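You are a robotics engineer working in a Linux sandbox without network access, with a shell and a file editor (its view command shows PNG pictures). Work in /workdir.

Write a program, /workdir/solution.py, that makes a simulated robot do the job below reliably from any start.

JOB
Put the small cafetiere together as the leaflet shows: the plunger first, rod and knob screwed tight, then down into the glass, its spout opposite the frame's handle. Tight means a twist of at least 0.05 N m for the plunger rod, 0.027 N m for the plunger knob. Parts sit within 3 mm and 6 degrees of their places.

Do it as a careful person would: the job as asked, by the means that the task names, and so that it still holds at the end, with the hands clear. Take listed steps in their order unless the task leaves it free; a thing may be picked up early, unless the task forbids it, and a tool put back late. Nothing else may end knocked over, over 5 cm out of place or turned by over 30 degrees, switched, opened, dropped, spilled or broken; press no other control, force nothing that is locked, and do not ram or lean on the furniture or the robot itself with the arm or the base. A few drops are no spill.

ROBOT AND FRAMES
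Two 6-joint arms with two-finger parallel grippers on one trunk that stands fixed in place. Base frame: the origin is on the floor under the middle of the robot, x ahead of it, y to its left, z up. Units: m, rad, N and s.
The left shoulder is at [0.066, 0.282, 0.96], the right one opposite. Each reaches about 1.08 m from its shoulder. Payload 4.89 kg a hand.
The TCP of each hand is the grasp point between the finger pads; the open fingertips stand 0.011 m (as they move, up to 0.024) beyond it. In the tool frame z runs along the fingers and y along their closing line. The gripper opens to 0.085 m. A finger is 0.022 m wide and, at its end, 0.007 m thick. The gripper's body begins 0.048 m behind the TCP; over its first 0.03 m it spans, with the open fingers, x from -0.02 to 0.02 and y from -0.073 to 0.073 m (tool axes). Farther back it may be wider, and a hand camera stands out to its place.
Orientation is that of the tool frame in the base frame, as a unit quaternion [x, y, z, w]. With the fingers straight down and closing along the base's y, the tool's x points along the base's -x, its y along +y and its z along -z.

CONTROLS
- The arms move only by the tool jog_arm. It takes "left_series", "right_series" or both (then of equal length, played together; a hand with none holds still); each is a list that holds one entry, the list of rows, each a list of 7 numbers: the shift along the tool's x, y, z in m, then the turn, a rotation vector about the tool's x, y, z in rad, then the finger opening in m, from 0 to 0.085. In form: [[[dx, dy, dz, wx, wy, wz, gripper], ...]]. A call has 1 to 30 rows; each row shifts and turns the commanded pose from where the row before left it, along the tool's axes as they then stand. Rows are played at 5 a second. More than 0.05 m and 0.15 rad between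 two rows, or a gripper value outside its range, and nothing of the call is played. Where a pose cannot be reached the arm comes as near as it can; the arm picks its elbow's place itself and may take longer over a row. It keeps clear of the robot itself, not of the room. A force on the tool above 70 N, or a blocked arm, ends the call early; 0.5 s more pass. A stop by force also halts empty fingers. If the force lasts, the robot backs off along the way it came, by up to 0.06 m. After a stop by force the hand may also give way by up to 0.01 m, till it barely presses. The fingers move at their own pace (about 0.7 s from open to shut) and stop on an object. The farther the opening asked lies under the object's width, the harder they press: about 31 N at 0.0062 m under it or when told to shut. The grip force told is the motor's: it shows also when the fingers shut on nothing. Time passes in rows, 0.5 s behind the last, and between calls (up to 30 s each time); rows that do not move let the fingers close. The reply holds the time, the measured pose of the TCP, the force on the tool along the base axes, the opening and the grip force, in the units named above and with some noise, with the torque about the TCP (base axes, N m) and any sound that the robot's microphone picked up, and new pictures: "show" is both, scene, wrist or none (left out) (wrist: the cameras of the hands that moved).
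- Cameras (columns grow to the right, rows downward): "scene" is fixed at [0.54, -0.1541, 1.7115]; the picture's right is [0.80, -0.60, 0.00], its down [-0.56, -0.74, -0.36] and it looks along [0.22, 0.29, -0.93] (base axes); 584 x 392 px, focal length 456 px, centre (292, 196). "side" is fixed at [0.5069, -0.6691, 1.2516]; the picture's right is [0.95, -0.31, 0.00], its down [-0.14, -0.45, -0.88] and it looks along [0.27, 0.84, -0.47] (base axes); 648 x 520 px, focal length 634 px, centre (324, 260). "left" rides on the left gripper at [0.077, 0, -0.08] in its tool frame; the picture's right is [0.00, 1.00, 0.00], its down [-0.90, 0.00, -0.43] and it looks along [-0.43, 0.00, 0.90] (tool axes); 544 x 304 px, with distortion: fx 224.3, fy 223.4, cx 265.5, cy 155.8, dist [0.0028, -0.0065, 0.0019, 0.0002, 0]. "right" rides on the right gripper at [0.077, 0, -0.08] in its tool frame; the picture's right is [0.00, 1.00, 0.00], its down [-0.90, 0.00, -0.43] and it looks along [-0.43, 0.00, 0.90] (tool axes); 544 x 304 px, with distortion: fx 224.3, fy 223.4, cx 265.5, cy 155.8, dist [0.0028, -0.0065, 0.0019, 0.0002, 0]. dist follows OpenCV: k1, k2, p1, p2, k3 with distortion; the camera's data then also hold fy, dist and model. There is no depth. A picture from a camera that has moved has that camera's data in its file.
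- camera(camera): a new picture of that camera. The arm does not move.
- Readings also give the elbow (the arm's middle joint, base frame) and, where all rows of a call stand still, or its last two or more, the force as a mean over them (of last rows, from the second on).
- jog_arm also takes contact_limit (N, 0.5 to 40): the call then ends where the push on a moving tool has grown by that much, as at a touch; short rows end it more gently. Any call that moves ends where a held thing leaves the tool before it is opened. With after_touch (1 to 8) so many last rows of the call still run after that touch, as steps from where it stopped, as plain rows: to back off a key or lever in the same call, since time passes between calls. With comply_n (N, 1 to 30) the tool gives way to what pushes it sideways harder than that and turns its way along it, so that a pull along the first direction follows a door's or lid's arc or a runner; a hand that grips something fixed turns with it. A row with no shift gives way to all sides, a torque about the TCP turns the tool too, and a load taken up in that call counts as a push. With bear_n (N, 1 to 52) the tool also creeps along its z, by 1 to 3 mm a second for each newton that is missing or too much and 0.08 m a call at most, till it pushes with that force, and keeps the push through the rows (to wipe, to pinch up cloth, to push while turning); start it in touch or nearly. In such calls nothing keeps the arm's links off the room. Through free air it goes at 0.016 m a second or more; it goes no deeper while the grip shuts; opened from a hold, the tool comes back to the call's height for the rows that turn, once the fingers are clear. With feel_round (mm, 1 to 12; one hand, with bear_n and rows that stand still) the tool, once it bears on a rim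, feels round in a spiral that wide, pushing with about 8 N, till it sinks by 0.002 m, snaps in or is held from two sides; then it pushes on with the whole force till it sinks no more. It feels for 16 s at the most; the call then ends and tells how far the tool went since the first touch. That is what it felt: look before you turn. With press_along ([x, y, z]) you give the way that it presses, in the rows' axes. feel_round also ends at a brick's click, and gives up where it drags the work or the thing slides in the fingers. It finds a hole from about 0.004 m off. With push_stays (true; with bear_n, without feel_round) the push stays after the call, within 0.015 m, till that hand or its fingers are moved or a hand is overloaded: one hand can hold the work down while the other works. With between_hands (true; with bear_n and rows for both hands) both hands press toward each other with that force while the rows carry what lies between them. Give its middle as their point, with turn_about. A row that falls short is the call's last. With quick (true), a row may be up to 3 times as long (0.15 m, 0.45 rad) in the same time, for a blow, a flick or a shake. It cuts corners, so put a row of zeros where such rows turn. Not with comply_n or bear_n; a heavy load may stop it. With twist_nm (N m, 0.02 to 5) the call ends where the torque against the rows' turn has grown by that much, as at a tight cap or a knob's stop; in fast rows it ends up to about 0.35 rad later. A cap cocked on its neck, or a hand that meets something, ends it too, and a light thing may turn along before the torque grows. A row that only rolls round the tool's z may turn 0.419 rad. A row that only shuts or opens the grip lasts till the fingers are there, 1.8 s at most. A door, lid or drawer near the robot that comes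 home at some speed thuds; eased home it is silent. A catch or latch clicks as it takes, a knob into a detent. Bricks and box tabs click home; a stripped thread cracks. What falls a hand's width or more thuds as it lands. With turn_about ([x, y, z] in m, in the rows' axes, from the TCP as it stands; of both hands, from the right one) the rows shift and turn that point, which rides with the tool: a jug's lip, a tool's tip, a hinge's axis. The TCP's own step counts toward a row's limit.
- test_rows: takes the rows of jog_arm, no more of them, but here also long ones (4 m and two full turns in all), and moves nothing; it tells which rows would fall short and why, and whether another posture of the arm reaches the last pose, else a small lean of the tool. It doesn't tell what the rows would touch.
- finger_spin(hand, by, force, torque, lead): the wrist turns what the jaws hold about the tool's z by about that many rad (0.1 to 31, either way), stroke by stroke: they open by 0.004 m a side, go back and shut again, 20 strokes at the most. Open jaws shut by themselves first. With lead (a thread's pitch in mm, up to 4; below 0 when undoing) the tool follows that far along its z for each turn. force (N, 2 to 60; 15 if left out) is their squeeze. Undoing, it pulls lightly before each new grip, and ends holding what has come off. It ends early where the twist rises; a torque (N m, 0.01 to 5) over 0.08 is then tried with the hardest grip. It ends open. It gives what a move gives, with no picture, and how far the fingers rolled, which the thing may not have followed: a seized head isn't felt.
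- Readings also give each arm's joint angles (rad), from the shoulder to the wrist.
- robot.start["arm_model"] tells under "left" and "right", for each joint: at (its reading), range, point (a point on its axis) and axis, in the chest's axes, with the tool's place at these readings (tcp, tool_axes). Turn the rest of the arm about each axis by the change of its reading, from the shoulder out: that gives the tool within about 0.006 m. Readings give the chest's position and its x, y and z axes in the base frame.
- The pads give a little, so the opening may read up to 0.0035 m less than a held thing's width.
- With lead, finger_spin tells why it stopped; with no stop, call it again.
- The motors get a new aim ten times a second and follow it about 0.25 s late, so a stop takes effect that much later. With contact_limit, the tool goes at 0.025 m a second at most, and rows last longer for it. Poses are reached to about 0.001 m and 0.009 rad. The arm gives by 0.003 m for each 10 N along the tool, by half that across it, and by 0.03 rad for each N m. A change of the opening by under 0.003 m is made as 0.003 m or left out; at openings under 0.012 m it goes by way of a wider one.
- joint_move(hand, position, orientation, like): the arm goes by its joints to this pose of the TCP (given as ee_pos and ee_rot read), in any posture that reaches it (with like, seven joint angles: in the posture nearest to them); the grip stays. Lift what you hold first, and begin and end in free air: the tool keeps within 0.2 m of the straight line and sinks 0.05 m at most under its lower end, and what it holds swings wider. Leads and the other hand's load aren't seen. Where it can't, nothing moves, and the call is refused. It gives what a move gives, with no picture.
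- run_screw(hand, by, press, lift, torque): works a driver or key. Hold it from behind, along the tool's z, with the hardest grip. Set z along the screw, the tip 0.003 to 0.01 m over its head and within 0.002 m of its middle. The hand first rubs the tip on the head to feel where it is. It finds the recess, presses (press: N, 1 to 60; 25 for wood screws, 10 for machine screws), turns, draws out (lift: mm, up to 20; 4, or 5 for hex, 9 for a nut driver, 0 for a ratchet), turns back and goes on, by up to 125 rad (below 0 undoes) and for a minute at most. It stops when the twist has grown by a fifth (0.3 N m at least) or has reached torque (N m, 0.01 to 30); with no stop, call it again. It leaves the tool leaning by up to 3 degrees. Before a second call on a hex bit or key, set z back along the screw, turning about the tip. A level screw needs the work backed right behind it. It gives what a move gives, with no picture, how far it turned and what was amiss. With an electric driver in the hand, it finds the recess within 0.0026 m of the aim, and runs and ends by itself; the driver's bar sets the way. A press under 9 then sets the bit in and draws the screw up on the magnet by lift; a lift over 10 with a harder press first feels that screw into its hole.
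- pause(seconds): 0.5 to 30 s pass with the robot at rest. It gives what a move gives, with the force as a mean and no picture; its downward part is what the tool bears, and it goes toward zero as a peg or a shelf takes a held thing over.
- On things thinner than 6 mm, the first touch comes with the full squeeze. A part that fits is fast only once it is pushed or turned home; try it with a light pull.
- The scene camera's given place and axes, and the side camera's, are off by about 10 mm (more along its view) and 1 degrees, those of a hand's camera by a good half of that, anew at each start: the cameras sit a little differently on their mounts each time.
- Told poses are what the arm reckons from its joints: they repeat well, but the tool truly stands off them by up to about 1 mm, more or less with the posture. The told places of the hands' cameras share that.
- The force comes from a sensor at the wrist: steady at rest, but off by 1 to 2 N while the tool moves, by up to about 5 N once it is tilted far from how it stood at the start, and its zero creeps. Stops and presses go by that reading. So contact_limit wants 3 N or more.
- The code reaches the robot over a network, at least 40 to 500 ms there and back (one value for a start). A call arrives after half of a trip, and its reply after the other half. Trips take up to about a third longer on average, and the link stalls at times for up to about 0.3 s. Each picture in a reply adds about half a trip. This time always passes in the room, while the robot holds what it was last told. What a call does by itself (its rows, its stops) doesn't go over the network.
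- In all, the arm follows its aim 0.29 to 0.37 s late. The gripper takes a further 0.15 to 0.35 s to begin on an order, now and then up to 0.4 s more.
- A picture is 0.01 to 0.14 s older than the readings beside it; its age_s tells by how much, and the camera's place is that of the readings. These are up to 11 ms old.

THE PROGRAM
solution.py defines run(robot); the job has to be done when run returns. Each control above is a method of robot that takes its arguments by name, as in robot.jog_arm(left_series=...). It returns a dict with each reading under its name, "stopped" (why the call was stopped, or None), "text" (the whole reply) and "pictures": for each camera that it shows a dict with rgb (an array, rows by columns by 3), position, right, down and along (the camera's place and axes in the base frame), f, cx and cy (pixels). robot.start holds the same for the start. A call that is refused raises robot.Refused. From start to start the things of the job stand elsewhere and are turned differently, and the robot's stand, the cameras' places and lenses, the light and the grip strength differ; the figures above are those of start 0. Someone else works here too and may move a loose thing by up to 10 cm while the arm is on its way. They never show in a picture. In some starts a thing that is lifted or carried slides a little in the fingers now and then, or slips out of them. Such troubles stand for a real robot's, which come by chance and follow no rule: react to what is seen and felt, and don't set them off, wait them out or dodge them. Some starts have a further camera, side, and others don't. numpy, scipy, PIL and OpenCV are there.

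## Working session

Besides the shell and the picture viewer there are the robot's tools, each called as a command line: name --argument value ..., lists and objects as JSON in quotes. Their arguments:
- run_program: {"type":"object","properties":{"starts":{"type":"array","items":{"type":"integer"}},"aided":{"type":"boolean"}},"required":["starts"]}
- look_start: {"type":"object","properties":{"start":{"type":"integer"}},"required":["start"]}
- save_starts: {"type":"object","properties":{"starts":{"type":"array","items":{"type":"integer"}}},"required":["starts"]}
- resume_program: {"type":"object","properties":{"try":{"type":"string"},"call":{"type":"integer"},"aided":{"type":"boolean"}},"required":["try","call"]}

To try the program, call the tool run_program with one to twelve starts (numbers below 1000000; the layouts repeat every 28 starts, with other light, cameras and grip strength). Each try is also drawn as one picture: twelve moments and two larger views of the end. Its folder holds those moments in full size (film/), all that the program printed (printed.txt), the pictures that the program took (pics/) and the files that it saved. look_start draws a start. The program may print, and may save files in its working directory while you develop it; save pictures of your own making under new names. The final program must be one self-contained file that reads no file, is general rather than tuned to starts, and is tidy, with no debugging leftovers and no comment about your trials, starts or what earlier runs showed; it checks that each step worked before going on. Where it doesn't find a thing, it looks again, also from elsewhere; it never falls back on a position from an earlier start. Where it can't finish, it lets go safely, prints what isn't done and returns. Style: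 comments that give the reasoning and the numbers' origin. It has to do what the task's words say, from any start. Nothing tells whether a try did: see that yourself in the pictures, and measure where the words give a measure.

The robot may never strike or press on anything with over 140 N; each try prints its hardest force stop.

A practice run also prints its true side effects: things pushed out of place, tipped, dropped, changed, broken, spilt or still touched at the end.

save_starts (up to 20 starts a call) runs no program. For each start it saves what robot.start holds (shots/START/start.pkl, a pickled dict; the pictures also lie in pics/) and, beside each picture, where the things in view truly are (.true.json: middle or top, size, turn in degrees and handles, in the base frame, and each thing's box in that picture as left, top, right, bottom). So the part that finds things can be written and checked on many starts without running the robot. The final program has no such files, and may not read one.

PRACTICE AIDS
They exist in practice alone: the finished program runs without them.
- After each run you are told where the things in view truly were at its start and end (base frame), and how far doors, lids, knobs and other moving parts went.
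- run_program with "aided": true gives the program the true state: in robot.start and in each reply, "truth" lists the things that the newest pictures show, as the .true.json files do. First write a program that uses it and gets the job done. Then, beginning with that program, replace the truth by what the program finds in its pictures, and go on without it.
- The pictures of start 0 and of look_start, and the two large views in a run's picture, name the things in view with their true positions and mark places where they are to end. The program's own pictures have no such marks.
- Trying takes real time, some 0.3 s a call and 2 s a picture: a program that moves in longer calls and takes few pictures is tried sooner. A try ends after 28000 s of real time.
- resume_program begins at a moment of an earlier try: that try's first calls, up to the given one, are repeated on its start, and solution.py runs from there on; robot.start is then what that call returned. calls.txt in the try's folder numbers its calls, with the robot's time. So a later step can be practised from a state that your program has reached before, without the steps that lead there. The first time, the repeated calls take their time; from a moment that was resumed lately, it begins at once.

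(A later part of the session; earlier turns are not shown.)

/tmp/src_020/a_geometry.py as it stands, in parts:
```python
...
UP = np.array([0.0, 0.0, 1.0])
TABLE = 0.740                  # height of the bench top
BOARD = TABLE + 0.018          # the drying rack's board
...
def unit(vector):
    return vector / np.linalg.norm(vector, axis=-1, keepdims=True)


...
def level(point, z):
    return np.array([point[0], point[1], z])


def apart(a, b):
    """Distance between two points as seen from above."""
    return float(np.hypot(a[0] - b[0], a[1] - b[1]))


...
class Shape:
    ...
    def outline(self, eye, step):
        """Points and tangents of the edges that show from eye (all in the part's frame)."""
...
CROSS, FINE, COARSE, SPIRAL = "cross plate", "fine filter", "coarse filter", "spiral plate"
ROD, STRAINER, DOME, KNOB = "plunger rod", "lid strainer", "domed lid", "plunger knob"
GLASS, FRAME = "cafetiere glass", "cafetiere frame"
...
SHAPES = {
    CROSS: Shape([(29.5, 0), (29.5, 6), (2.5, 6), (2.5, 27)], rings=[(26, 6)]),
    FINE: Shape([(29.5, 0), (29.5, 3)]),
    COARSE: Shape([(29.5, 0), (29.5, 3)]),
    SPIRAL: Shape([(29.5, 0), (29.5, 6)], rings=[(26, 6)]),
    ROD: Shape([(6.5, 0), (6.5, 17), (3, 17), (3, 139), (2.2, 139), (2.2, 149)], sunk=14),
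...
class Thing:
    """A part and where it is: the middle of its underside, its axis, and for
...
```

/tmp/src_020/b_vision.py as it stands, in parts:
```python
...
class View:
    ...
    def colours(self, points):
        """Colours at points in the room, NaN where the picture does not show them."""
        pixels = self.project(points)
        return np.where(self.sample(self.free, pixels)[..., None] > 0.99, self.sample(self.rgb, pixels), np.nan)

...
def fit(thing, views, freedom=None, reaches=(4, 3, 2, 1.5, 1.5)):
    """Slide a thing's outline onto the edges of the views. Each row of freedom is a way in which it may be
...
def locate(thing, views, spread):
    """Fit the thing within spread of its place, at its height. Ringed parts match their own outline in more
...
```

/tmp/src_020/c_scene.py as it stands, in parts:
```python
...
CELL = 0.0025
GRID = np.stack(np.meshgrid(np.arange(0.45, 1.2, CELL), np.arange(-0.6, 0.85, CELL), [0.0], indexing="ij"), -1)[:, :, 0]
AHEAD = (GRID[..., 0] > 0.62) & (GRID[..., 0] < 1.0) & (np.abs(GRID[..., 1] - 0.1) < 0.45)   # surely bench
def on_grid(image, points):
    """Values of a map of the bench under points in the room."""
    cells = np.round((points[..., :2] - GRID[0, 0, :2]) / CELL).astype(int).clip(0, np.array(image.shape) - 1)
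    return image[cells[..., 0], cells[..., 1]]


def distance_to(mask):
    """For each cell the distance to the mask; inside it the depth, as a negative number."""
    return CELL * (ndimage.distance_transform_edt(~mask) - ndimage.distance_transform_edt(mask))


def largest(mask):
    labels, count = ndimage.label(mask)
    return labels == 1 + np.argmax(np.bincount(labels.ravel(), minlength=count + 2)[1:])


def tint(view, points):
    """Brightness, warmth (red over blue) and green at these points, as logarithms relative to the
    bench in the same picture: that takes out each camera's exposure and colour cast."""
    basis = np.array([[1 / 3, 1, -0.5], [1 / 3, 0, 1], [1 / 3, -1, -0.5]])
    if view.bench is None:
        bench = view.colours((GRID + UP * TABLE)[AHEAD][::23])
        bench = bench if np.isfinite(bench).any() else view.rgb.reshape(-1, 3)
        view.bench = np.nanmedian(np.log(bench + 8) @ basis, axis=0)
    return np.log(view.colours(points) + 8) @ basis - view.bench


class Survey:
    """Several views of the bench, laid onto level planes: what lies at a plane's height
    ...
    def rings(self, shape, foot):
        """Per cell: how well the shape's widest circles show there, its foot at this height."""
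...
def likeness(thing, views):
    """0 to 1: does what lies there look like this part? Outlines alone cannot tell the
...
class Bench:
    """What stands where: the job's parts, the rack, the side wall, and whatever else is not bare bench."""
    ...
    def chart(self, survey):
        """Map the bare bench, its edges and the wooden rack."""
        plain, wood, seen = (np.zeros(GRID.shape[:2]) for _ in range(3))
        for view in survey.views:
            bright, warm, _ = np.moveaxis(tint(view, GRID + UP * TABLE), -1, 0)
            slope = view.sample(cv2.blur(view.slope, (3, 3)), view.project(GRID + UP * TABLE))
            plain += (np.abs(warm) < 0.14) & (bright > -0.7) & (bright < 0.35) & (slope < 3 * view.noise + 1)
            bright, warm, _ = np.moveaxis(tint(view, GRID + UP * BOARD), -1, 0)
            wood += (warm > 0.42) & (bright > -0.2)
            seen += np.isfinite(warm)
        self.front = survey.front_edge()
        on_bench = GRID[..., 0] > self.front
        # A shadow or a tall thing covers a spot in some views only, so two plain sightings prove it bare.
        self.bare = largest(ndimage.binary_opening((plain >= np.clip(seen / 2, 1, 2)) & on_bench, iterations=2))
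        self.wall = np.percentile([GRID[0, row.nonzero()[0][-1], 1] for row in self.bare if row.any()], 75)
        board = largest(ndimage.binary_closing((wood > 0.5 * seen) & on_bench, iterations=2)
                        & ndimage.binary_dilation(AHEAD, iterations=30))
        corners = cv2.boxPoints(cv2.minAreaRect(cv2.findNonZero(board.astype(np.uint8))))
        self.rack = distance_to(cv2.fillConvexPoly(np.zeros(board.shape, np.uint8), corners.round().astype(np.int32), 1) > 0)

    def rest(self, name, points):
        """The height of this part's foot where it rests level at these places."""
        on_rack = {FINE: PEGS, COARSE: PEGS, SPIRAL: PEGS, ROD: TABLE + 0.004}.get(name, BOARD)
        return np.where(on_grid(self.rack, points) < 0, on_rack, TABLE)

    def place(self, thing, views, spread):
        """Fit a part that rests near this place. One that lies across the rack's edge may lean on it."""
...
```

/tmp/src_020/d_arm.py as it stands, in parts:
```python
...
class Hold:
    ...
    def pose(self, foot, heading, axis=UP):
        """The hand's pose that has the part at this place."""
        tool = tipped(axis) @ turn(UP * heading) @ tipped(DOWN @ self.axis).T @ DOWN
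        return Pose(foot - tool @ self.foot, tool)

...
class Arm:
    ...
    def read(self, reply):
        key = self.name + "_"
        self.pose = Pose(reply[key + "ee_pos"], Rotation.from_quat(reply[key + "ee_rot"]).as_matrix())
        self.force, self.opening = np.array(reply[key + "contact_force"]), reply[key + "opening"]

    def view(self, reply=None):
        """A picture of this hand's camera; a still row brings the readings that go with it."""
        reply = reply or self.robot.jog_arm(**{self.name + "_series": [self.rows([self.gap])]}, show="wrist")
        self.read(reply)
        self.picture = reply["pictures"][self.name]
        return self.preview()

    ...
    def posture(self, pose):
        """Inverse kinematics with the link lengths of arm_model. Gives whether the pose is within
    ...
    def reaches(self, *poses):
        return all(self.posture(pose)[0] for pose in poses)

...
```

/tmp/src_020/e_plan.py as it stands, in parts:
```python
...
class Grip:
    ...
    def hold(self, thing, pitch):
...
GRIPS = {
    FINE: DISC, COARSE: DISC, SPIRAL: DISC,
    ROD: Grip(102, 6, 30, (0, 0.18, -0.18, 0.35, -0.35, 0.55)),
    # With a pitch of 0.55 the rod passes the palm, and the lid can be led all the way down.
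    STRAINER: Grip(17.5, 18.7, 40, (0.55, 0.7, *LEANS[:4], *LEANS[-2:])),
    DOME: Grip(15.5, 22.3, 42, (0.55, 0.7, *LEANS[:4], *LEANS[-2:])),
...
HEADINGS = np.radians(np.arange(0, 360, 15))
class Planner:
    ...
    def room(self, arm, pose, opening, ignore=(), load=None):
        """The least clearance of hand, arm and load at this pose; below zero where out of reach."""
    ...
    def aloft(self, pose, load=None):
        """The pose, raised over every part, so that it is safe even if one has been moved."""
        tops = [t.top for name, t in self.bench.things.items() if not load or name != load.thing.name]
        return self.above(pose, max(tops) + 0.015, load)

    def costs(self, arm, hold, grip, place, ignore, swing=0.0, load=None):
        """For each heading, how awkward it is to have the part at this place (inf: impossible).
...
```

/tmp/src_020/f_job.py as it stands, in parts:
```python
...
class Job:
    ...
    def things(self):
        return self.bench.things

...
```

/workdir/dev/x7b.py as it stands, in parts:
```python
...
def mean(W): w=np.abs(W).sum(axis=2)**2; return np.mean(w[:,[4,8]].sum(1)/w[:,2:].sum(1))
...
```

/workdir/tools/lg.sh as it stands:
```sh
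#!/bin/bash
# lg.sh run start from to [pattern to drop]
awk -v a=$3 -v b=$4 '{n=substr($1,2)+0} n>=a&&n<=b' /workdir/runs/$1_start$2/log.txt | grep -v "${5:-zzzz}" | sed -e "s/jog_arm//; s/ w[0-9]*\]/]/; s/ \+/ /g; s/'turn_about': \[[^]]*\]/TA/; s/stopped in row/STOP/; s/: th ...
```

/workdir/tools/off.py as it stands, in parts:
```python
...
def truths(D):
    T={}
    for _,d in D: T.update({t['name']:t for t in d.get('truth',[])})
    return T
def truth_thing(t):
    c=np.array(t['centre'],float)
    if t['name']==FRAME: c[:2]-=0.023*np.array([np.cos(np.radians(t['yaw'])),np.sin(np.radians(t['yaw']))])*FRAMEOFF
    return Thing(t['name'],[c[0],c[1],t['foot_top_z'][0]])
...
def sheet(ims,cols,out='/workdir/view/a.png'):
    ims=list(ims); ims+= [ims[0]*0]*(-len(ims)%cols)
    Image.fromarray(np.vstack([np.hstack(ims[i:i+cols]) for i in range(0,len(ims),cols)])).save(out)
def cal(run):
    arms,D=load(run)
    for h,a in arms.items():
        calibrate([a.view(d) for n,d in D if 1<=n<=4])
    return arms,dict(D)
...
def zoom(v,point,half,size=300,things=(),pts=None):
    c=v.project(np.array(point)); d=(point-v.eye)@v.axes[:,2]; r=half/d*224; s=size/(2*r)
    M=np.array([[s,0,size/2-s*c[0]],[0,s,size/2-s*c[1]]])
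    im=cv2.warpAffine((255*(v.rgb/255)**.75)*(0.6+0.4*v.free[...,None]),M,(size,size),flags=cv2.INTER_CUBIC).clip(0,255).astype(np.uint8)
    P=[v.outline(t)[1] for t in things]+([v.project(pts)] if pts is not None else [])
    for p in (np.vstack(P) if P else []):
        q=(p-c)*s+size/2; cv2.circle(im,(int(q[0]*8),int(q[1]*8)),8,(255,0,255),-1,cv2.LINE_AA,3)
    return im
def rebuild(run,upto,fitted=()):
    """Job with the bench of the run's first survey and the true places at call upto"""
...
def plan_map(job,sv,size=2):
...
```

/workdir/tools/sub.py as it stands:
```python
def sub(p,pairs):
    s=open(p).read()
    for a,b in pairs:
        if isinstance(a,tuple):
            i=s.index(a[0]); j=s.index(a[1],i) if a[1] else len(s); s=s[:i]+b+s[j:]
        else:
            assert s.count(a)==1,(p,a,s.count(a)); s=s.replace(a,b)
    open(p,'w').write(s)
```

```bash
cd /workdir && awk '/TROUBLE/{f=1} f' runs/020_start101/log.txt | grep -v "jog_arm\|neighbour" | cut -c1-260 | head -16; cat > /tmp/q.py <<'E'
exec(open('/workdir/tools/off.py').read())
arms,D=cal('runs/020_start101'); ks=sorted(D)[-6:]; print(ks)
T=truths(D.items()); print(T[DOME])
t=truth_thing(T[DOME]); ims=[]
for k in ks:
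    for h in D[k]['pictures']:
        v=arms[h].view(D[k])
        if v.outline(t)[3]>.5: ims.append(zoom(v,t.foot,0.06))
sheet(ims[-4:],4)
E
python /tmp/q.py
```

```text
[213 t466 w1820] TROUBLE the right hand did not get where it was sent (stopped in row 7 (right hand): the held thing left the tool; the commanded pose is now the measured one)
[218 t480 w1869] survey [] cross plae[-0.7  0.5  0. ]0.42 cafetieref[-0.  -0.4  0. ]0.35 plunger ko[-0.3 -0.   0. ]0.66 domed lid[ 2.3 -6.6  0. ]0.26 cafetiereg[-0.   0.6  0. ]0.37
[218 t480 w1870]    bearings glass 162.0 true 162.0 [-0.   0.6  0. ] frame 246.0 true 247.0 [ 0.4 -0.1  0. ]
[218 t480 w1870] STEP put the domed lid on
[218 t480 w1870] take domed lid right pitch 0.55 [330.  30.]
[221 t496 w1908] look domed lid moved [5.1 2.8 0. ] sup 0.23 share 1.0 err [ 7.4 -3.8  0. ]
[221 t496 w1908] TROUBLE the domed lid is not where it was
[226 t511 w1953] survey [] cross plae[-0.7  0.4  0. ]0.41 cafetieref[-0.1 -0.4  0. ]0.35 plunger ko[-0.3  0.   0. ]0.65 domed lid[ 2.4 -7.   0. ]0.24 cafetiereg[-0.1  0.4  0. ]0.36
[226 t511 w1953]    bearings glass 162.0 true 162.0 [-0.1  0.4  0. ] frame 245.7 true 247.0 [ 0.4 -0.1  0. ]
[226 t511 w1953] STEP put the domed lid on
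[226 t511 w1954] take domed lid right pitch 0.55 [300.  30.]
[229 t528 w1991] look domed lid moved [ 1.6 -0.3  0. ] sup 0.22 share 1.0 err [ 4.  -7.3  0. ]
[231 t531 w1999] look domed lid moved [ 1.9 -1.1  0. ] sup 0.08 share 1.0 err [ 5.9 -8.4  0. ]
[231 t531 w1999] TROUBLE the domed lid is not where it was
[236 t547 w2047] survey [] cross plae[-0.5  0.7  0. ]0.40 cafetieref[ 0.  -0.4  0. ]0.35 plunger ko[-0.2  0.2  0. ]0.67 domed lid[ 2.2 -6.5  0. ]0.26 cafetiereg[-0.1  0.6  0. ]0.37
[236 t547 w2047]    bearings glass 162.0 true 162.0 [-0.1  0.6  0. ] frame 245.8 true 247.0 [ 0.5 -0.1  0. ]
[241, 243, 244, 245, 246, 249]
{'name': 'domed lid', 'centre': [0.69, -0.398, 0.751], 'size': [0.071, 0.071, 0.023], 'yaw': 56.0, 'tilt': 180, 'foot_top_z': [0.74, 0.763]}
```

View /workdir/view/a.png

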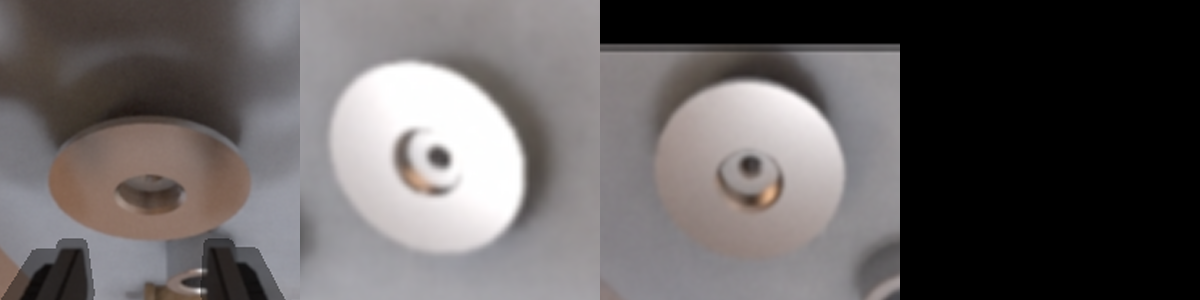

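```bash
cd /workdir && cat > dev/y3.py <<'E'
exec(open('/workdir/tools/off.py').read())
r='runs/020_start108'
arms,D=cal(r); T=truths([(n,D[n]) for n in range(5)]); ims=[]
for ks,name in (((1,2,3,4),ROD),((5,6,7,8),ROD),((5,6,7,8),SPIRAL)):
    VV=[arms[h].view(D[n]) for h in arms for n in ks]
    S=Survey(VV); B=Bench(); B.chart(S)
    shape=SHAPES[name]; tr=truth_thing(T[name]); print(name,tr.foot,'edge',on_grid(B.rack,tr.foot),'rack area',(B.rack<0).sum()*CELL**2)
    rest = B.rest(name, GRID)
    score = sum((rest == z) * S.rings(shape, z) for z in np.unique(rest))
    score *= (B.rack < 0) | ((distance_to(B.bare) < 0.05) & (GRID[..., 0] > B.front))
    score *= (B.rack < 0) | (name != ROD)
    peaks = np.argwhere((score == ndimage.maximum_filter(score, 13)) & (score > 0.02))
    for i,cell in enumerate(sorted(map(tuple, peaks), key=lambda cell: -score[cell])[:25]):
        if apart(GRID[cell],tr.foot)<0.03 or i<3:
            t=B.place(Thing(name, level(GRID[cell], rest[cell]), shape=shape), VV, 0.006)
            print(' peak',i,(GRID[cell]-tr.foot)[:2]*1e3,round(score[cell],2),(t.foot-tr.foot)*1e3,round(t.support,2),round(likeness(t,VV),2))
    t=locate(tr,VV,0.003); print(' true',(t.foot-tr.foot)*1e3,t.support,on_grid(score,tr.foot),[round(fit(t,[v],reaches=(1.5,)).support,2) for v in VV])
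    if ks[0]==1: ims=[zoom(v,tr.foot+UP*.07,0.1,things=[t] if k else []) for k in (0,1) for v in VV[4:]]
sheet(ims,4)
E
OMP_NUM_THREADS=1 python dev/y3.py
```

```text
plunger rod [ 0.94 -0.3   0.74] edge 0.0375 rack area 0.0195
 peak 0 [-106.5  203. ] 0.24 [-106.76  203.76    0.  ] 0.06 1.0
 peak 1 [-66.5 145.5] 0.21 [-66.87 145.25   0.  ] 0.09 1.0
 peak 2 [-111.5  -22. ] 0.2 [-112.45  -21.11    0.  ] 0.06 1.0
 true [-0.83  0.83  0.  ] 0.4336579462976537 0.0 [0.0, 0.36, 0.0, 0.0, 0.0, 0.44, 0.52, 0.48]
plunger rod [ 0.94 -0.3   0.74] edge 0.0375 rack area 0.013825
 peak 0 [-66.5 -22. ] 0.17 [-65.92 -23.02   0.  ] 0.05 1.0
 peak 1 [-111.5  -19.5] 0.16 [-112.13  -19.6     0.  ] 0.03 1.0
 peak 2 [-76.5   0.5] 0.14 [-76.8    0.05   0.  ] 0.09 1.0
 true [-1.22  1.01  0.  ] 0.4560333175659283 0.0 [0.0, 0.43, 0.0, 0.0, 0.0, 0.53, 0.52, 0.43]
spiral plate [ 0.87 -0.13  0.77] edge 0.035 rack area 0.013825
 peak 0 [ 33.5 395.5] 0.73 [ 32.28 394.8  -28.  ] 0.51 0.0
 peak 1 [  -9.  -159.5] 0.7 [  -7.35 -161.88    0.  ] 0.42 0.01
 peak 2 [ -4.  -79.5] 0.65 [ -4.12 -81.26   0.  ] 0.32 0.01
 peak 10 [11.  8.] 0.28 [ 10.46   8.56 -28.  ] 0.23 0.96
 true [-0.39  0.13  0.  ] 0.4861001157432518 0.1790253 [0.0, 0.44, 0.52, 0.0, 0.34, 0.38, 0.62, 0.47]
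```

View /workdir/view/a.png

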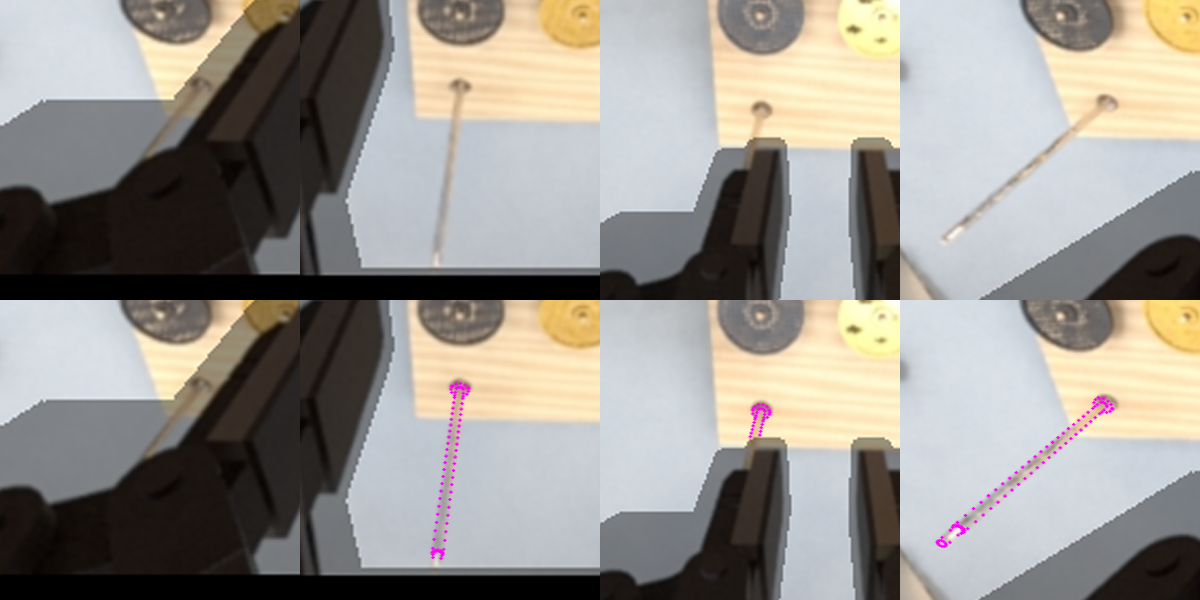

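```bash
cd /workdir && cat > dev/y4.py <<'E'
exec(open('/workdir/tools/off.py').read())
from multiprocessing import Pool
def one(r):
    arms,D=cal(r); V=[arms[h].view(D[n]) for h in arms for n in (1,2,3,4)]; T=truths([(n,D[n]) for n in range(5)])
    f,c=np.array(T[FINE]['centre']),np.array(T[COARSE]['centre']); u=unit(level(f-c,0)); w=np.cross(u,UP)
    rod=np.array(T[ROD]['centre']); w*=np.sign((rod-f)@w)
    P=np.array([level(f+w*a+u*b,BOARD) for a in np.arange(.04,.11,.004) for b in np.arange(-.06,.11,.004)])
    o=[]
    for v in V:
        t=tint(v,P); 
        if np.isfinite(t[:,1]).mean()>.5: o.append((*np.nanpercentile(t[:,1],[25,50]),np.nanmedian(t[:,0]),np.nanmedian(v.colours(P)[:,0])))
    o=np.array(o); b=Bench(); b.chart(Survey(V))
    bare=np.concatenate([tint(v,(GRID+UP*TABLE)[ndimage.binary_erosion(b.bare,iterations=2)&AHEAD])[:,1] for v in V])
    return r[5:],o[:,1].min(),o[:,1].max(),o[:,0].min(),o[:,2].min(),o[:,3].max(),(b.rack<0).sum()*CELL**2*100,np.nanpercentile(bare,99),T.get('drying rack',{}).get('size')
if __name__=='__main__':
    O=Pool(2).map(one,sorted(glob.glob('runs/01[5689]_start*')+glob.glob('runs/02*')),1)
    O.sort(key=lambda o:o[1])
    for o in O[:8]+O[-3:]: print(o[0],np.array(o[1:-1]),o[-1])
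    print('areas',np.sort([o[6] for o in O]))
E
OMP_NUM_THREADS=1 python dev/y4.py
```

```text
multiprocessing.pool.RemoteTraceback: 
"""
Traceback (most recent call last):
  File "/workdir/dev/y4.py", line 13, in one
    bare=np.concatenate([tint(v,(GRID+UP*TABLE)[ndimage.binary_erosion(b.bare,iterations=2)&AHEAD])[:,1] for v in V])
                         ~~~~^^^^^^^^^^^^^^^^^^^^^^^^^^^^^^^^^^^^^^^^^^^^^^^^^^^^^^^^^^^^^^^^^^^^^^
  File "/workdir/src/c_scene.py", line 34, in tint
    return np.log(view.colours(points) + 8) @ basis - view.bench
                  ~~~~~~~~~~~~^^^^^^^^
  File "/workdir/src/b_vision.py", line 64, in colours
    return np.where(self.sample(self.free, pixels)[..., None] > 0.99, self.sample(self.rgb, pixels), np.nan)
                    ~~~~~~~~~~~^^^^^^^^^^^^^^^^^^^
  File "/workdir/src/b_vision.py", line 58, in sample
    values = cv2.remap(image, grid[..., 0], grid[..., 1], cv2.INTER_LINEAR)
cv2.error: OpenCV(4.12.0) /io/opencv/modules/imgproc/src/imgwarp.cpp:1713: error: (-215:Assertion failed) dst.cols < SHRT_MAX && dst.rows < SHRT_MAX && src.cols < SHRT_MAX && src.rows < SHRT_MAX in function 'remap'

"""

The above exception was the direct cause of the following exception:

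Traceback (most recent call last):
  File "/workdir/dev/y4.py", line 16, in <module>
    O=Pool(2).map(one,sorted(glob.glob('runs/01[5689]_start*')+glob.glob('runs/02*')),1)
cv2.error: OpenCV(4.12.0) /io/opencv/modules/imgproc/src/imgwarp.cpp:1713: error: (-215:Assertion failed) dst.cols < SHRT_MAX && dst.rows < SHRT_MAX && src.cols < SHRT_MAX && src.rows < SHRT_MAX in function 'remap'
```

```bash
cd /workdir && sed -i 's/&AHEAD\])\[:,1\]/\&AHEAD][::5])[:,1]/' dev/y4.py && OMP_NUM_THREADS=1 python dev/y4.py 2>&1 | tail -20
```

```text
020_start108 [  0.25   0.41   0.23   0.17 254.12   1.95   0.32] [0.24, 0.15, 0.036]
020_start98 [  0.38   0.56   0.34   0.02 253.5    3.64   0.24] [0.24, 0.15, 0.036]
018_start33 [  0.43   0.55   0.41  -0.04 236.32   3.56   0.24] [0.24, 0.15, 0.036]
016_start5 [  0.44   0.56   0.41  -0.02 254.12   3.58   0.34] [0.24, 0.15, 0.036]
016_start17 [  0.44   0.56   0.11  -0.17 236.37   3.57   0.36] [0.24, 0.15, 0.036]
016_start18 [  0.44   0.54   0.41  -0.01 240.35   3.57   0.29] [0.24, 0.15, 0.036]
020_start101 [  0.46   0.57   0.09  -0.14 213.78   3.61   0.33] [0.24, 0.15, 0.036]
019_start78 [  0.46   0.62   0.44  -0.04 232.23   3.54   0.38] [0.24, 0.15, 0.036]
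019_start63 [  0.53   0.6    0.5    0.09 238.87   3.6    0.34] [0.24, 0.15, 0.036]
019_start68 [  0.53   0.57   0.51   0.16 214.24   3.64   0.37] [0.24, 0.15, 0.036]
020_start109 [  0.54   0.57   0.52   0.12 215.86   3.65   0.32] [0.24, 0.15, 0.036]
areas [1.95 3.54 3.54 3.54 3.54 3.56 3.56 3.56 3.56 3.56 3.57 3.57 3.58 3.58 3.58 3.58 3.59 3.6  3.6  3.6  3.6  3.6  3.6  3.6  3.61 3.61 3.61 3.61 3.61 3.62 3.62 3.62 3.63 3.63 3.63 3.63 3.64 3.64 3.64
 3.64 3.64 3.64 3.65 3.65 3.65 3.66 3.66 3.67]
```

```bash
cd /workdir && cat > /tmp/p.py <<'E'
exec(open('/workdir/tools/sub.py').read())
sub('src/c_scene.py',[
("            wood += (warm > 0.42) & (bright > -0.2)\n","            wood += (warm > 0.22) & (bright > -0.2)            # it has about 0.5, half of that where overexposed\n"),
(("        board = largest(ndimage.binary_closing","    def rest(self"),
'''        # The rack is the rectangle of its size that holds the most wood.
        wood = wood / np.maximum(seen, 1) * (on_bench & ndimage.binary_dilation(AHEAD, iterations=30))
        line = CELL * np.arange(-58, 59)
        boxes = [in_box(line[:, None] + 1j * line, angle) for angle in np.radians(np.arange(0, 180, 1.5))]
        held = np.array([cv2.filter2D(wood.astype(np.float32), -1, box, borderType=cv2.BORDER_CONSTANT) for box in boxes])
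        box, *cell = np.unravel_index(held.argmax(), held.shape)
        self.rack = distance_to(in_box((GRID - GRID[tuple(cell)])[..., :2] @ (1, 1j), np.radians(1.5 * box)) > 0.5)

'''),
("def tint(view, points):",'''def in_box(places, angle):
    """0 to 1: do these places (x + iy) lie on a board of the rack's size, 0.24 by 0.15, that is turned by the angle?"""
    along = places * np.exp(-1j * angle)
    return np.clip(0.5 + np.minimum(0.12 - np.abs(along.real), 0.075 - np.abs(along.imag)) / CELL, 0, 1).astype(np.float32)


def tint(view, points):'''),
])
E
python /tmp/p.py; cat > dev/y5.py <<'E'
exec(open('/workdir/tools/off.py').read())
from multiprocessing import Pool
def one(r):
    arms,D=cal(r); V=[arms[h].view(D[n]) for h in arms for n in (1,2,3,4)]; T=truths([(n,D[n]) for n in range(5)])
    S=Survey(V); S.field(TABLE); t0=time.time(); b=Bench(); b.chart(S); dt=time.time()-t0
    if 'drying rack' not in T: return r,0,0,dt
    t=T['drying rack']; true=distance_to(in_box((GRID-t['centre'])[...,:2]@(1,1j),np.radians(t['yaw']))>.5)
    near=np.abs(true)<.02
    return r[5:],np.abs(true-b.rack)[near].max()*1e3,np.abs(true-b.rack)[near].mean()*1e3,dt
if __name__=='__main__':
    O=Pool(2).map(one,sorted(glob.glob('runs/01[5689]_start*')+glob.glob('runs/02*')),1)
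    O.sort(key=lambda o:-o[1])
    for o in O[:5]+O[20:22]: print(o[0],np.array(o[1:]))
E
OMP_NUM_THREADS=1 python dev/y5.py
```

```text
016_start1 [8.09 2.42 1.33]
019_start64 [7.5  1.99 1.3 ]
019_start79 [7.5  1.39 1.3 ]
020_start85 [7.5  1.97 1.32]
020_start97 [7.5  1.8  1.29]
018_start29 [5.   0.98 1.4 ]
018_start32 [5.   0.84 1.36]
```

```bash
cd /workdir && grep -n "TROUBLE" runs/020_start104/log.txt | cut -c1-100; awk '/STEP set the glass/{f=1} f' runs/020_start110/log.txt | grep -v "jog_arm\|neighbour\|inhand\|drift\|look \|held" | sed -e "s/ w[0-9]*\]/]/; s/ \+/ /g; s/cafetiere //g" | cut -c1-120 | head -60
```

```text
42:[22 t69 w235] TROUBLE the domed lid is not where it was
239:[147 t298 w1097] TROUBLE the plunger rod is not in its place
583:[371 t842 w3576] TROUBLE the right hand did not get where it was sent (None)
622:[396 t908 w3829] TROUBLE the left hand did not get where it was sent (stopped in row 4 (left han
[317 t695] STEP set the glass into the frame, spout opposite the handle
[326 t723] refine glass 40.5 -0.3
[326 t723] bearings glass 40.7 true 40.0 [-0.3 -1.2 0. ] frame 83.4 true 84.0 [-0.6 -0.3 0. ]
[326 t723] glass miss -137.3 False
[326 t723] take glass left pitch 0.95 [90. 45.]
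[348 t770] peck [0 0] sunk 12.0 False
[350 t776] sank to 4.1 err [-2.2 -1.7 0.1]
[357 t797] refine frame 84.2 0.8
[357 t797] bearings glass 340.7 true 340.0 [-1.1 -0.9 0. ] frame 83.8 true 84.0 [-0.6 -1.1 0. ]
[357 t797] glass miss -76.9 True
[357 t797] take glass left pitch 0.95 [30. 45.]
[371 t825] sank to 4.5 err [-0.4 -1.1 0.5]
[378 t846] refine frame 84.1 0.3
[378 t846] bearings glass 340.7 true 340.0 [-1.2 -0.7 0. ] frame 83.9 true 84.0 [-0.8 -1.9 0. ]
[378 t846] glass miss -76.7 True
[378 t846] take glass left pitch 0.95 [285. 285.]
[392 t873] sank to 4.0 err [-0.4 -0.5 -0. ]
[399 t897] refine frame 83.5 -0.4
[399 t897] bearings glass 325.7 true 325.0 [-0.8 -1.1 0. ] frame 83.7 true 83.0 [-1. -1.3 0. ]
[399 t897] glass miss -61.9 True
[399 t897] take glass left pitch 0.95 [15. 45.]
[413 t925] sank to 4.3 err [-0.2 -0.9 0.3]
[420 t946] refine frame 83.4 -0.3
[420 t946] bearings glass 340.7 true 340.0 [ 0.6 -1. 0. ] frame 83.5 true 83.0 [ 0.4 -0.2 0. ]
[420 t946] glass miss -77.1 True
[420 t946] take glass left pitch 0.95 [285. 285.]
[434 t973] sank to 4.2 err [ 0.2 -0.3 0.2]
[441 t997] refine frame 83.7 0.1
[441 t997] bearings glass 325.7 true 326.0 [-1. -1.5 0. ] frame 83.6 true 83.0 [-1.2 -0.7 0. ]
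[441 t997] glass miss -62.0 True
[441 t997] take glass left pitch 1.15 [15. 30.]
[455 t1027] sank to 3.2 err [-0.5 -1.4 -0.8]
[456 t1029] TROUBLE the spout does not come opposite the handle
[461 t1044] survey [] cafetiereg[-1. -1.7 0. ]0.34
[461 t1044] bearings glass 325.7 true 325.0 [-1. -1.7 0. ] frame 83.6 true 83.0 [-1.2 -1.9 0. ]
[461 t1044] STEP set the glass into the frame, spout opposite the handle
[467 t1067] refine frame 83.8 0.2
[467 t1067] bearings glass 325.7 true 325.0 [-0.3 -1.6 0. ] frame 83.7 true 83.0 [-0.5 -1.8 0. ]
[467 t1067] glass miss -61.9 True
[467 t1067] take glass left pitch 0.95 [285. 285.]
[481 t1094] sank to 4.1 err [-0.2 -1.4 0.1]
[488 t1117] refine frame 83.5 -0.2
[488 t1117] bearings glass 310.7 true 310.0 [-0.1 -1. 0. ] frame 83.6 true 83.0 [-0.3 -1.2 0. ]
[488 t1117] glass miss -47.0 True
[488 t1117] take glass left pitch 0.95 [60. 45.]
[502 t1147] sank to 3.9 err [-0.4 -0.8 -0.1]
[507 t1162] refine frame 84.4 0.7
[507 t1162] bearings glass 280.7 true 280.0 [-0.3 -1.3 0. ] frame 84.0 true 84.0 [ 0.1 -1.4 0. ]
[507 t1162] glass miss -16.7 True
[507 t1162] take glass left pitch 0.95 [60. 45.]
[521 t1191] sank to 3.8 err [-1. -0.9 -0.2]
[524 t1198] refine glass 263.2 -0.8
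[526 t1205] refine frame 83.9 -0.1
[526 t1205] bearings glass 263.6 true 263.0 [-0.6 -1.5 0. ] frame 83.9 true 84.0 [-0.1 -0.6 0. ]
[526 t1205] glass miss 0.3 True
```

```bash
cd /workdir && cat > dev/y6.py <<'E'
exec(open('/workdir/tools/off.py').read())
job,sv=rebuild('runs/020_start110',378,[FINE,COARSE,SPIRAL,ROD,STRAINER,DOME,KNOB,CROSS])
g=job.things[GLASS]; print(g.foot,np.degrees(g.bearing),np.degrees(job.things[FRAME].bearing),job.things.keys())
np.set_printoptions(precision=1,linewidth=220)
print(np.degrees(HEADINGS).round().astype(int))
grip=GRIPS[GLASS]
for arm in job.arms:
    for p in (0.8,0.95,1.15,-0.8,-0.95,-1.15):
        h=grip.hold(g,p); print(arm.name,p,job.planner.costs(arm,h,grip,g,[GLASS],0,h))
arm=job.arms[0]; h=grip.hold(g,.95)
for hd in HEADINGS:
    P=h.pose(g.foot,hd); r=arm.posture(P); A=job.planner.aloft(P,h)
    print(round(np.degrees(hd)),r[0],arm.reaches(A),round(r[2],1),round(job.planner.room(arm,P,.085,[GLASS]),3),end=' | ')
E
OMP_NUM_THREADS=1 python dev/y6.py; W=170 tools/lg.sh 020 104 362 372 "neighb\|inhand"; W=170 tools/lg.sh 020 104 138 152 "neighb\|inhand"
```

```text
[0.94 0.21 0.75] 340.0 84.0 dict_keys(['cafetiere glass', 'cafetiere frame'])
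[  0  15  30  45  60  75  90 105 120 135 150 165 180 195 210 225 240 255 270 285 300 315 330 345]
left 0.8 [1.9 1.8 1.9 1.9 1.9 inf inf inf inf inf inf inf inf inf inf inf inf inf 2.  1.9 1.9 1.9 1.8 inf]
left 0.95 [inf 1.9 1.9 1.9 2.  inf inf inf inf inf inf inf inf inf inf inf inf inf 2.  2.  2.4 inf inf inf]
left 1.15 [inf 1.9 1.9 1.9 inf inf inf inf inf inf inf inf inf inf inf inf inf inf inf inf inf inf inf inf]
left -0.8 [inf inf inf inf inf inf 1.9 2.  2.  2.  2.1 inf inf 2.1 2.1 2.  2.  inf inf inf inf inf inf inf]
left -0.95 [inf inf inf inf inf inf 2.  2.  2.5 inf inf inf inf 2.2 2.1 2.1 2.1 inf inf inf inf inf inf inf]
left -1.15 [inf inf inf inf inf inf inf inf inf inf inf inf inf inf 2.1 2.1 inf inf inf inf inf inf inf inf]
right 0.8 [inf inf inf inf inf inf inf inf inf inf inf inf inf inf inf inf inf inf inf inf inf inf inf inf]
right 0.95 [inf inf inf inf inf inf inf inf inf inf inf inf inf inf inf inf inf inf inf inf inf inf inf inf]
right 1.15 [inf inf inf inf inf inf inf inf inf inf inf inf inf inf inf inf inf inf inf inf inf inf inf inf]
right -0.8 [inf inf inf inf inf inf inf inf inf inf inf inf inf inf inf inf inf inf inf inf inf inf inf inf]
right -0.95 [inf inf inf inf inf inf inf inf inf inf inf inf inf inf inf inf inf inf inf inf inf inf inf inf]
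right -1.15 [inf inf inf inf inf inf inf inf inf inf inf inf inf inf inf inf inf inf inf inf inf inf inf inf]
0 True True -0.1 -0.003 | 15 True True -0.3 0.016 | 30 True True -0.5 0.016 | 45 True True -0.8 0.016 | 60 True True -1.2 0.016 | 75 False False -1.7 -1.0 | 90 False False -2.1 -1.0 | 105 False False -2.4 -1.0 | 120 False False -2.6 -1.0 | 135 False False -2.8 -1.0 | 150 False False -2.9 -1.0 | 165 False False -3.1 -1.0 | 180 False False 3.1 -1.0 | 195 False False 3.0 -1.0 | 210 False False 2.8 -1.0 | 225 False False 2.7 -1.0 | 240 False False 2.5 -1.0 | 255 False False 2.2 -1.0 | 270 True True 1.8 0.016 | 285 True True 1.4 0.016 | 300 True True 0.9 0.013 | 315 True True 0.6 0.004 | 330 True True 0.3 -0.007 | 345 True True 0.1 -0.008 | [362 t818] l n20 p[0.8599, 0.1322, 0.9632] F[0.2, -1.4, 0.3] Tz0.01 op0.0418 
[363 t820] PIC l n1 p[0.8599, 0.1325, 0.9633] F[0.0, -1.2, 0.4] Tz0.01 op0.0418 
[364 t824] l n19 p[0.8557, 0.1212, 0.9642] F[0.2, -1.3, 0.6] Tz0.01 op0.0418 
[365 t825] PIC l n1 p[0.8556, 0.1211, 0.9642] F[0.3, -1.2, 0.5] Tz0.02 op0.0418 
[366 t829] l n17 p[0.8377, 0.0764, 0.9638] F[0.0, -1.0, -0.2] Tz0.02 op0.0418 
[367 t830] PIC l n1 p[0.8377, 0.0765, 0.9637] F[0.1, -1.1, -0.1] Tz0.02 op0.0418 
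[367 t830] look frame moved [1.8 0.5 0. ] sup 0.49 share 1.0 err [0.3 0. 0. ]
[368 t833] l n9 p[0.6758, 0.2959, 0.9641] F[0.6, -1.4, 0.0] Tz0.02 op0.0418 
[369 t834] PIC l n1 p[0.676, 0.2958, 0.9643] F[0.3, -1.3, 0.2] Tz0.01 op0.0418 
[369 t834] look glass moved [ 0.7 -0.3 0. ] sup 0.44 share 0.91 err [-0. -0.3 0. ]
[369 t834] refine glass 203.7 -0.3
[369 t834] bearings glass 203.8 true 204.0 [-0. -0.3 0. ] frame 141.2 true 141.0 [0.3 0.2 0. ]
[369 t834] glass miss 117.4 False
[369 t834] take glass right pitch 0.95 [ 0. 60.]
[370 t837] l n8 p[0.4299, 0.3296, 1.08] F[0.9, -1.4, 0.1] Tz0.02 op0.0418 
[371 t842] r n20 p[0.6526, 0.2223, 0.9839] F[0.7, -0.7, 1.8] Tz0.05 op0.0853 
[371 t842] drift [-26.9 -89.3 11.5] [ 0.005 0.111 -0.003]
[371 t842] TROUBLE the right hand did not get where it was sent (None)
[372 t846] r n18 p[0.4305, -0.4603, 1.0767] F[0.9, 0.6, 0.1] Tz-0.03 op0.0853 
[138 t282] r n2 p[0.7599, 0.0489, 0.9002] F[0.1, -0.5, 0.7] Tz-0.03 op0.0059 
[139 t285] {CL: 3.5} r n11 p[0.7596, 0.0488, 0.8891] F[-0.3, 0.1, 0.8] Tz0.02 op0.0059 STOP 9 (right hand)
[139 t285] peck [1.1 0. ] sunk 4.2 True
[140 t286] r n3 p[0.7596, 0.0487, 0.889] F[0.0, 0.1, 3.1] Tz0.02 op0.0059 
[141 t288] r n3 p[0.7596, 0.0487, 0.8889] F[-0.2, -0.3, 4.9] Tz0.01 op0.0059 
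[142 t289] r n3 p[0.7596, 0.0488, 0.8889] F[0.0, -0.3, 5.0] Tz0.01 op0.0059 
[143 t291] r n3 p[0.7597, 0.0488, 0.8889] F[-0.1, 0.0, 6.6] Tz0.01 op0.0059 
[144 t293] {TA} r n10 p[0.761, 0.0491, 0.8889] F[0.1, -0.6, 5.7] Tz-0.02 op0.0059 
[144 t293] drift [1.4 0.3 2.8] [-0.003 0.005 0.998]
[145 t295] r n3 p[0.7613, 0.0483, 0.8886] F[1.4, -0.7, 0.2] Tz-0.01 op0.0301 
[146 t297] r n6 p[0.7611, 0.0482, 0.9611] F[0.7, -0.2, 0.5] Tz-0.02 op0.0301 
[147 t298] PIC r n1 p[0.7611, 0.0482, 0.9611] F[0.2, -0.4, 0.5] Tz-0.02 op0.0301 
[147 t298] look cross plate moved [0.4 0.5 0. ] sup 0.38 share 1.0 err [ 0.6 -1.5 0. ]
[147 t298] sits rod 0.27
[147 t298] TROUBLE the rod is not in its place
[148 t302] r n15 p[0.4307, -0.4609, 1.0785] F[0.2, -0.2, -0.3] Tz-0.02 op0.0301 
[149 t306] PIC l n14 p[0.699, 0.3499, 0.9989] F[0.6, -0.3, 0.2] Tz0.0 op0.0853 r n14 p[0.7, -0.0201, 0.9978] F[0.2, -0.1, 0.6] Tz-0.01 op0.0853 q7 0.379 
[150 t308] PIC l n8 p[0.6997, 0.1505, 0.9991] F[0.2, -0.5, -0.2] Tz0.02 op0.0605 r n8 p[0.7003, -0.2506, 0.999] F[0.8, 0.1, 0.6] Tz0.0 op0.0605 q7 0.054 
[151 t310] PIC l n7 p[0.8493, 0.1505, 0.9982] F[0.2, -0.6, -0.1] Tz-0.01 op0.0205 r n7 p[0.8497, -0.2505, 0.9982] F[0.8, -0.2, 0.0] Tz-0.01 op0.0205 q7 0.044 
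[152 t313] PIC l n8 p[0.8494, 0.3506, 0.9985] F[0.1, -0.6, 0.0] Tz0.0 op0.0403 r n8 p[0.8101, -0.0199, 0.9974] F[0.9, -0.2, -0.7] Tz-0.01 op0.0403 q7 0.332 
[152 t313] survey ['rod', 'domed lid'] cross plae[-1.3 -2.1 0. ]0.37 cafetieref[-1.4 0. 0. ]0.33 ko[-0.9 -1.1 0. ]0.58 lid straie[-1.8 -1.5 0. ]0.37 cafetiereg[-1.2 -0.3 
```

```bash
cd /workdir && cat > /tmp/q.py <<'E'
exec(open('/workdir/tools/off.py').read())
job,sv=rebuild('runs/020_start110',4,[])
a=plan_map(job,sv,1)
b=np.array(Image.open('runs/020_start110/film.png').convert('RGB'))
print(b.shape,a.shape)
import os; print(sorted(os.listdir('runs/020_start110/film')))
f=sorted(glob.glob('runs/020_start110/film/*'))[0]; b=np.array(Image.open(f).convert('RGB')); b=cv2.resize(b,None,fx=400/b.shape[0],fy=400/b.shape[0]); a=cv2.resize(a,None,fx=400/a.shape[0],fy=400/a.shape[0])
Image.fromarray(np.hstack([a[:400],b[:400]])).save('view/a.png')
E
python /tmp/q.py; W=200 tools/lg.sh 020 104 4 30 "{\|inhand\|drift" | cut -c1-330; grep "survey" runs/020_start104/log.txt | sed 's/.*w[0-9]*\] survey//' | grep -o "^ \[[^]]*\]\|domed lid\[[^]]*\][0-9.]*" | tr '\n' ' '
```

```text
(1000, 1280, 3) (300, 580, 3)
['00_0s.png', '01_51s.png', '02_88s.png', '03_131s.png', '04_186s.png', '05_258s.png', '06_413s.png', '07_573s.png', '08_747s.png', '09_882s.png', '10_1039s.png', '11_1209s.png']
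[4 t10] survey ['domed lid'] fine filtr[ 0. -1.7 0. ]0.56 coarse fit[ 0.3 -1.1 0. ]0.52 cafetieref[-1.1 -0.1 0. ]0.33 ko[-0.8 -0.8 0. ]0.64 lid straie[-1.4 -1. 0. ]0.39 cross plae[-1.2 -0.9 0. ]0.47 s
[8 t34] survey [] fine filtr[-0.3 -1.4 0. ]0.55 coarse fit[ 0.5 -0.8 0. ]0.54 cafetieref[-1.5 -0.4 0. ]0.33 ko[-0.9 -1.1 0. ]0.68 lid straie[-1.4 -1.3 0. ]0.41 cross plae[-1.5 -1.2 0. ]0.46 spiral plt
[8 t34] bearings glass 204.0 true 204.0 [-1.1 -0.2 0. ] frame 141.3 true 141.0 [-1.1 -0.8 0. ]
[8 t34] STEP lay the cross plate out
[8 t34] STEP put the fine filter on
[8 t34] take fine filter right pitch -0.0 [45. 45.]
[11 t52] look fine filter moved [0.2 0. 0. ] sup 0.48 share 1.0 err [-0.1 -1.3 0. ]
[11 t52] neighbour coarse filter 1.0 0.74
[11 t52] neighbour spiral plate 1.0 0.41
[11 t52] neighbour rod 1.0 0.32
[11 t52] neighbour domed lid 0.98 0.25
[13 t55] look fine filter moved [-0. -0.3 0. ] sup 0.35 share 1.0 err [-0.1 -1.6 0. ]
[19 t63] held err [-0.4 -1.6 0.3]
[22 t69] look cross plate moved [1.1 0.3 0. ] sup 0.26 share 1.0 err [-0.4 -0.8 0. ]
[22 t69] neighbour lid strainer 1.0 0.45
[22 t69] neighbour spiral plate 0.81 0.58
[22 t69] neighbour domed lid 1.0 0.17
[22 t69] TROUBLE the domed lid is not where it was
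[30 t91] survey [] fine filtr[-0.2 -1.8 0. ]0.56 coarse fit[ 0.2 -1.9 0. ]0.52 cafetieref[-0.5 -0.5 0. ]0.34 ko[-0.3 -0.9 0. ]0.65 lid straie[ 0.4 -1.8 0. ]0.38 cross plae[-1. -1.1 0. ]0.47 spiral plt
[30 t91] bearings glass 204.0 true 204.0 [-1. -0.2 0. ] frame 141.4 true 141.0 [-0.5 -0.7 0. ]
[30 t91] STEP put the fine filter on
[30 t91] take fine filter right pitch -0.0 [75. 30.]
 ['domed lid']  [] domed lid[-7.   2.5 13.4]0.23  [] domed lid[-3.3  0.  17.9]0.33  ['plunger rod', 'domed lid']  [] domed lid[-6.6  2.5 13. ]0.23  []  [] 
```

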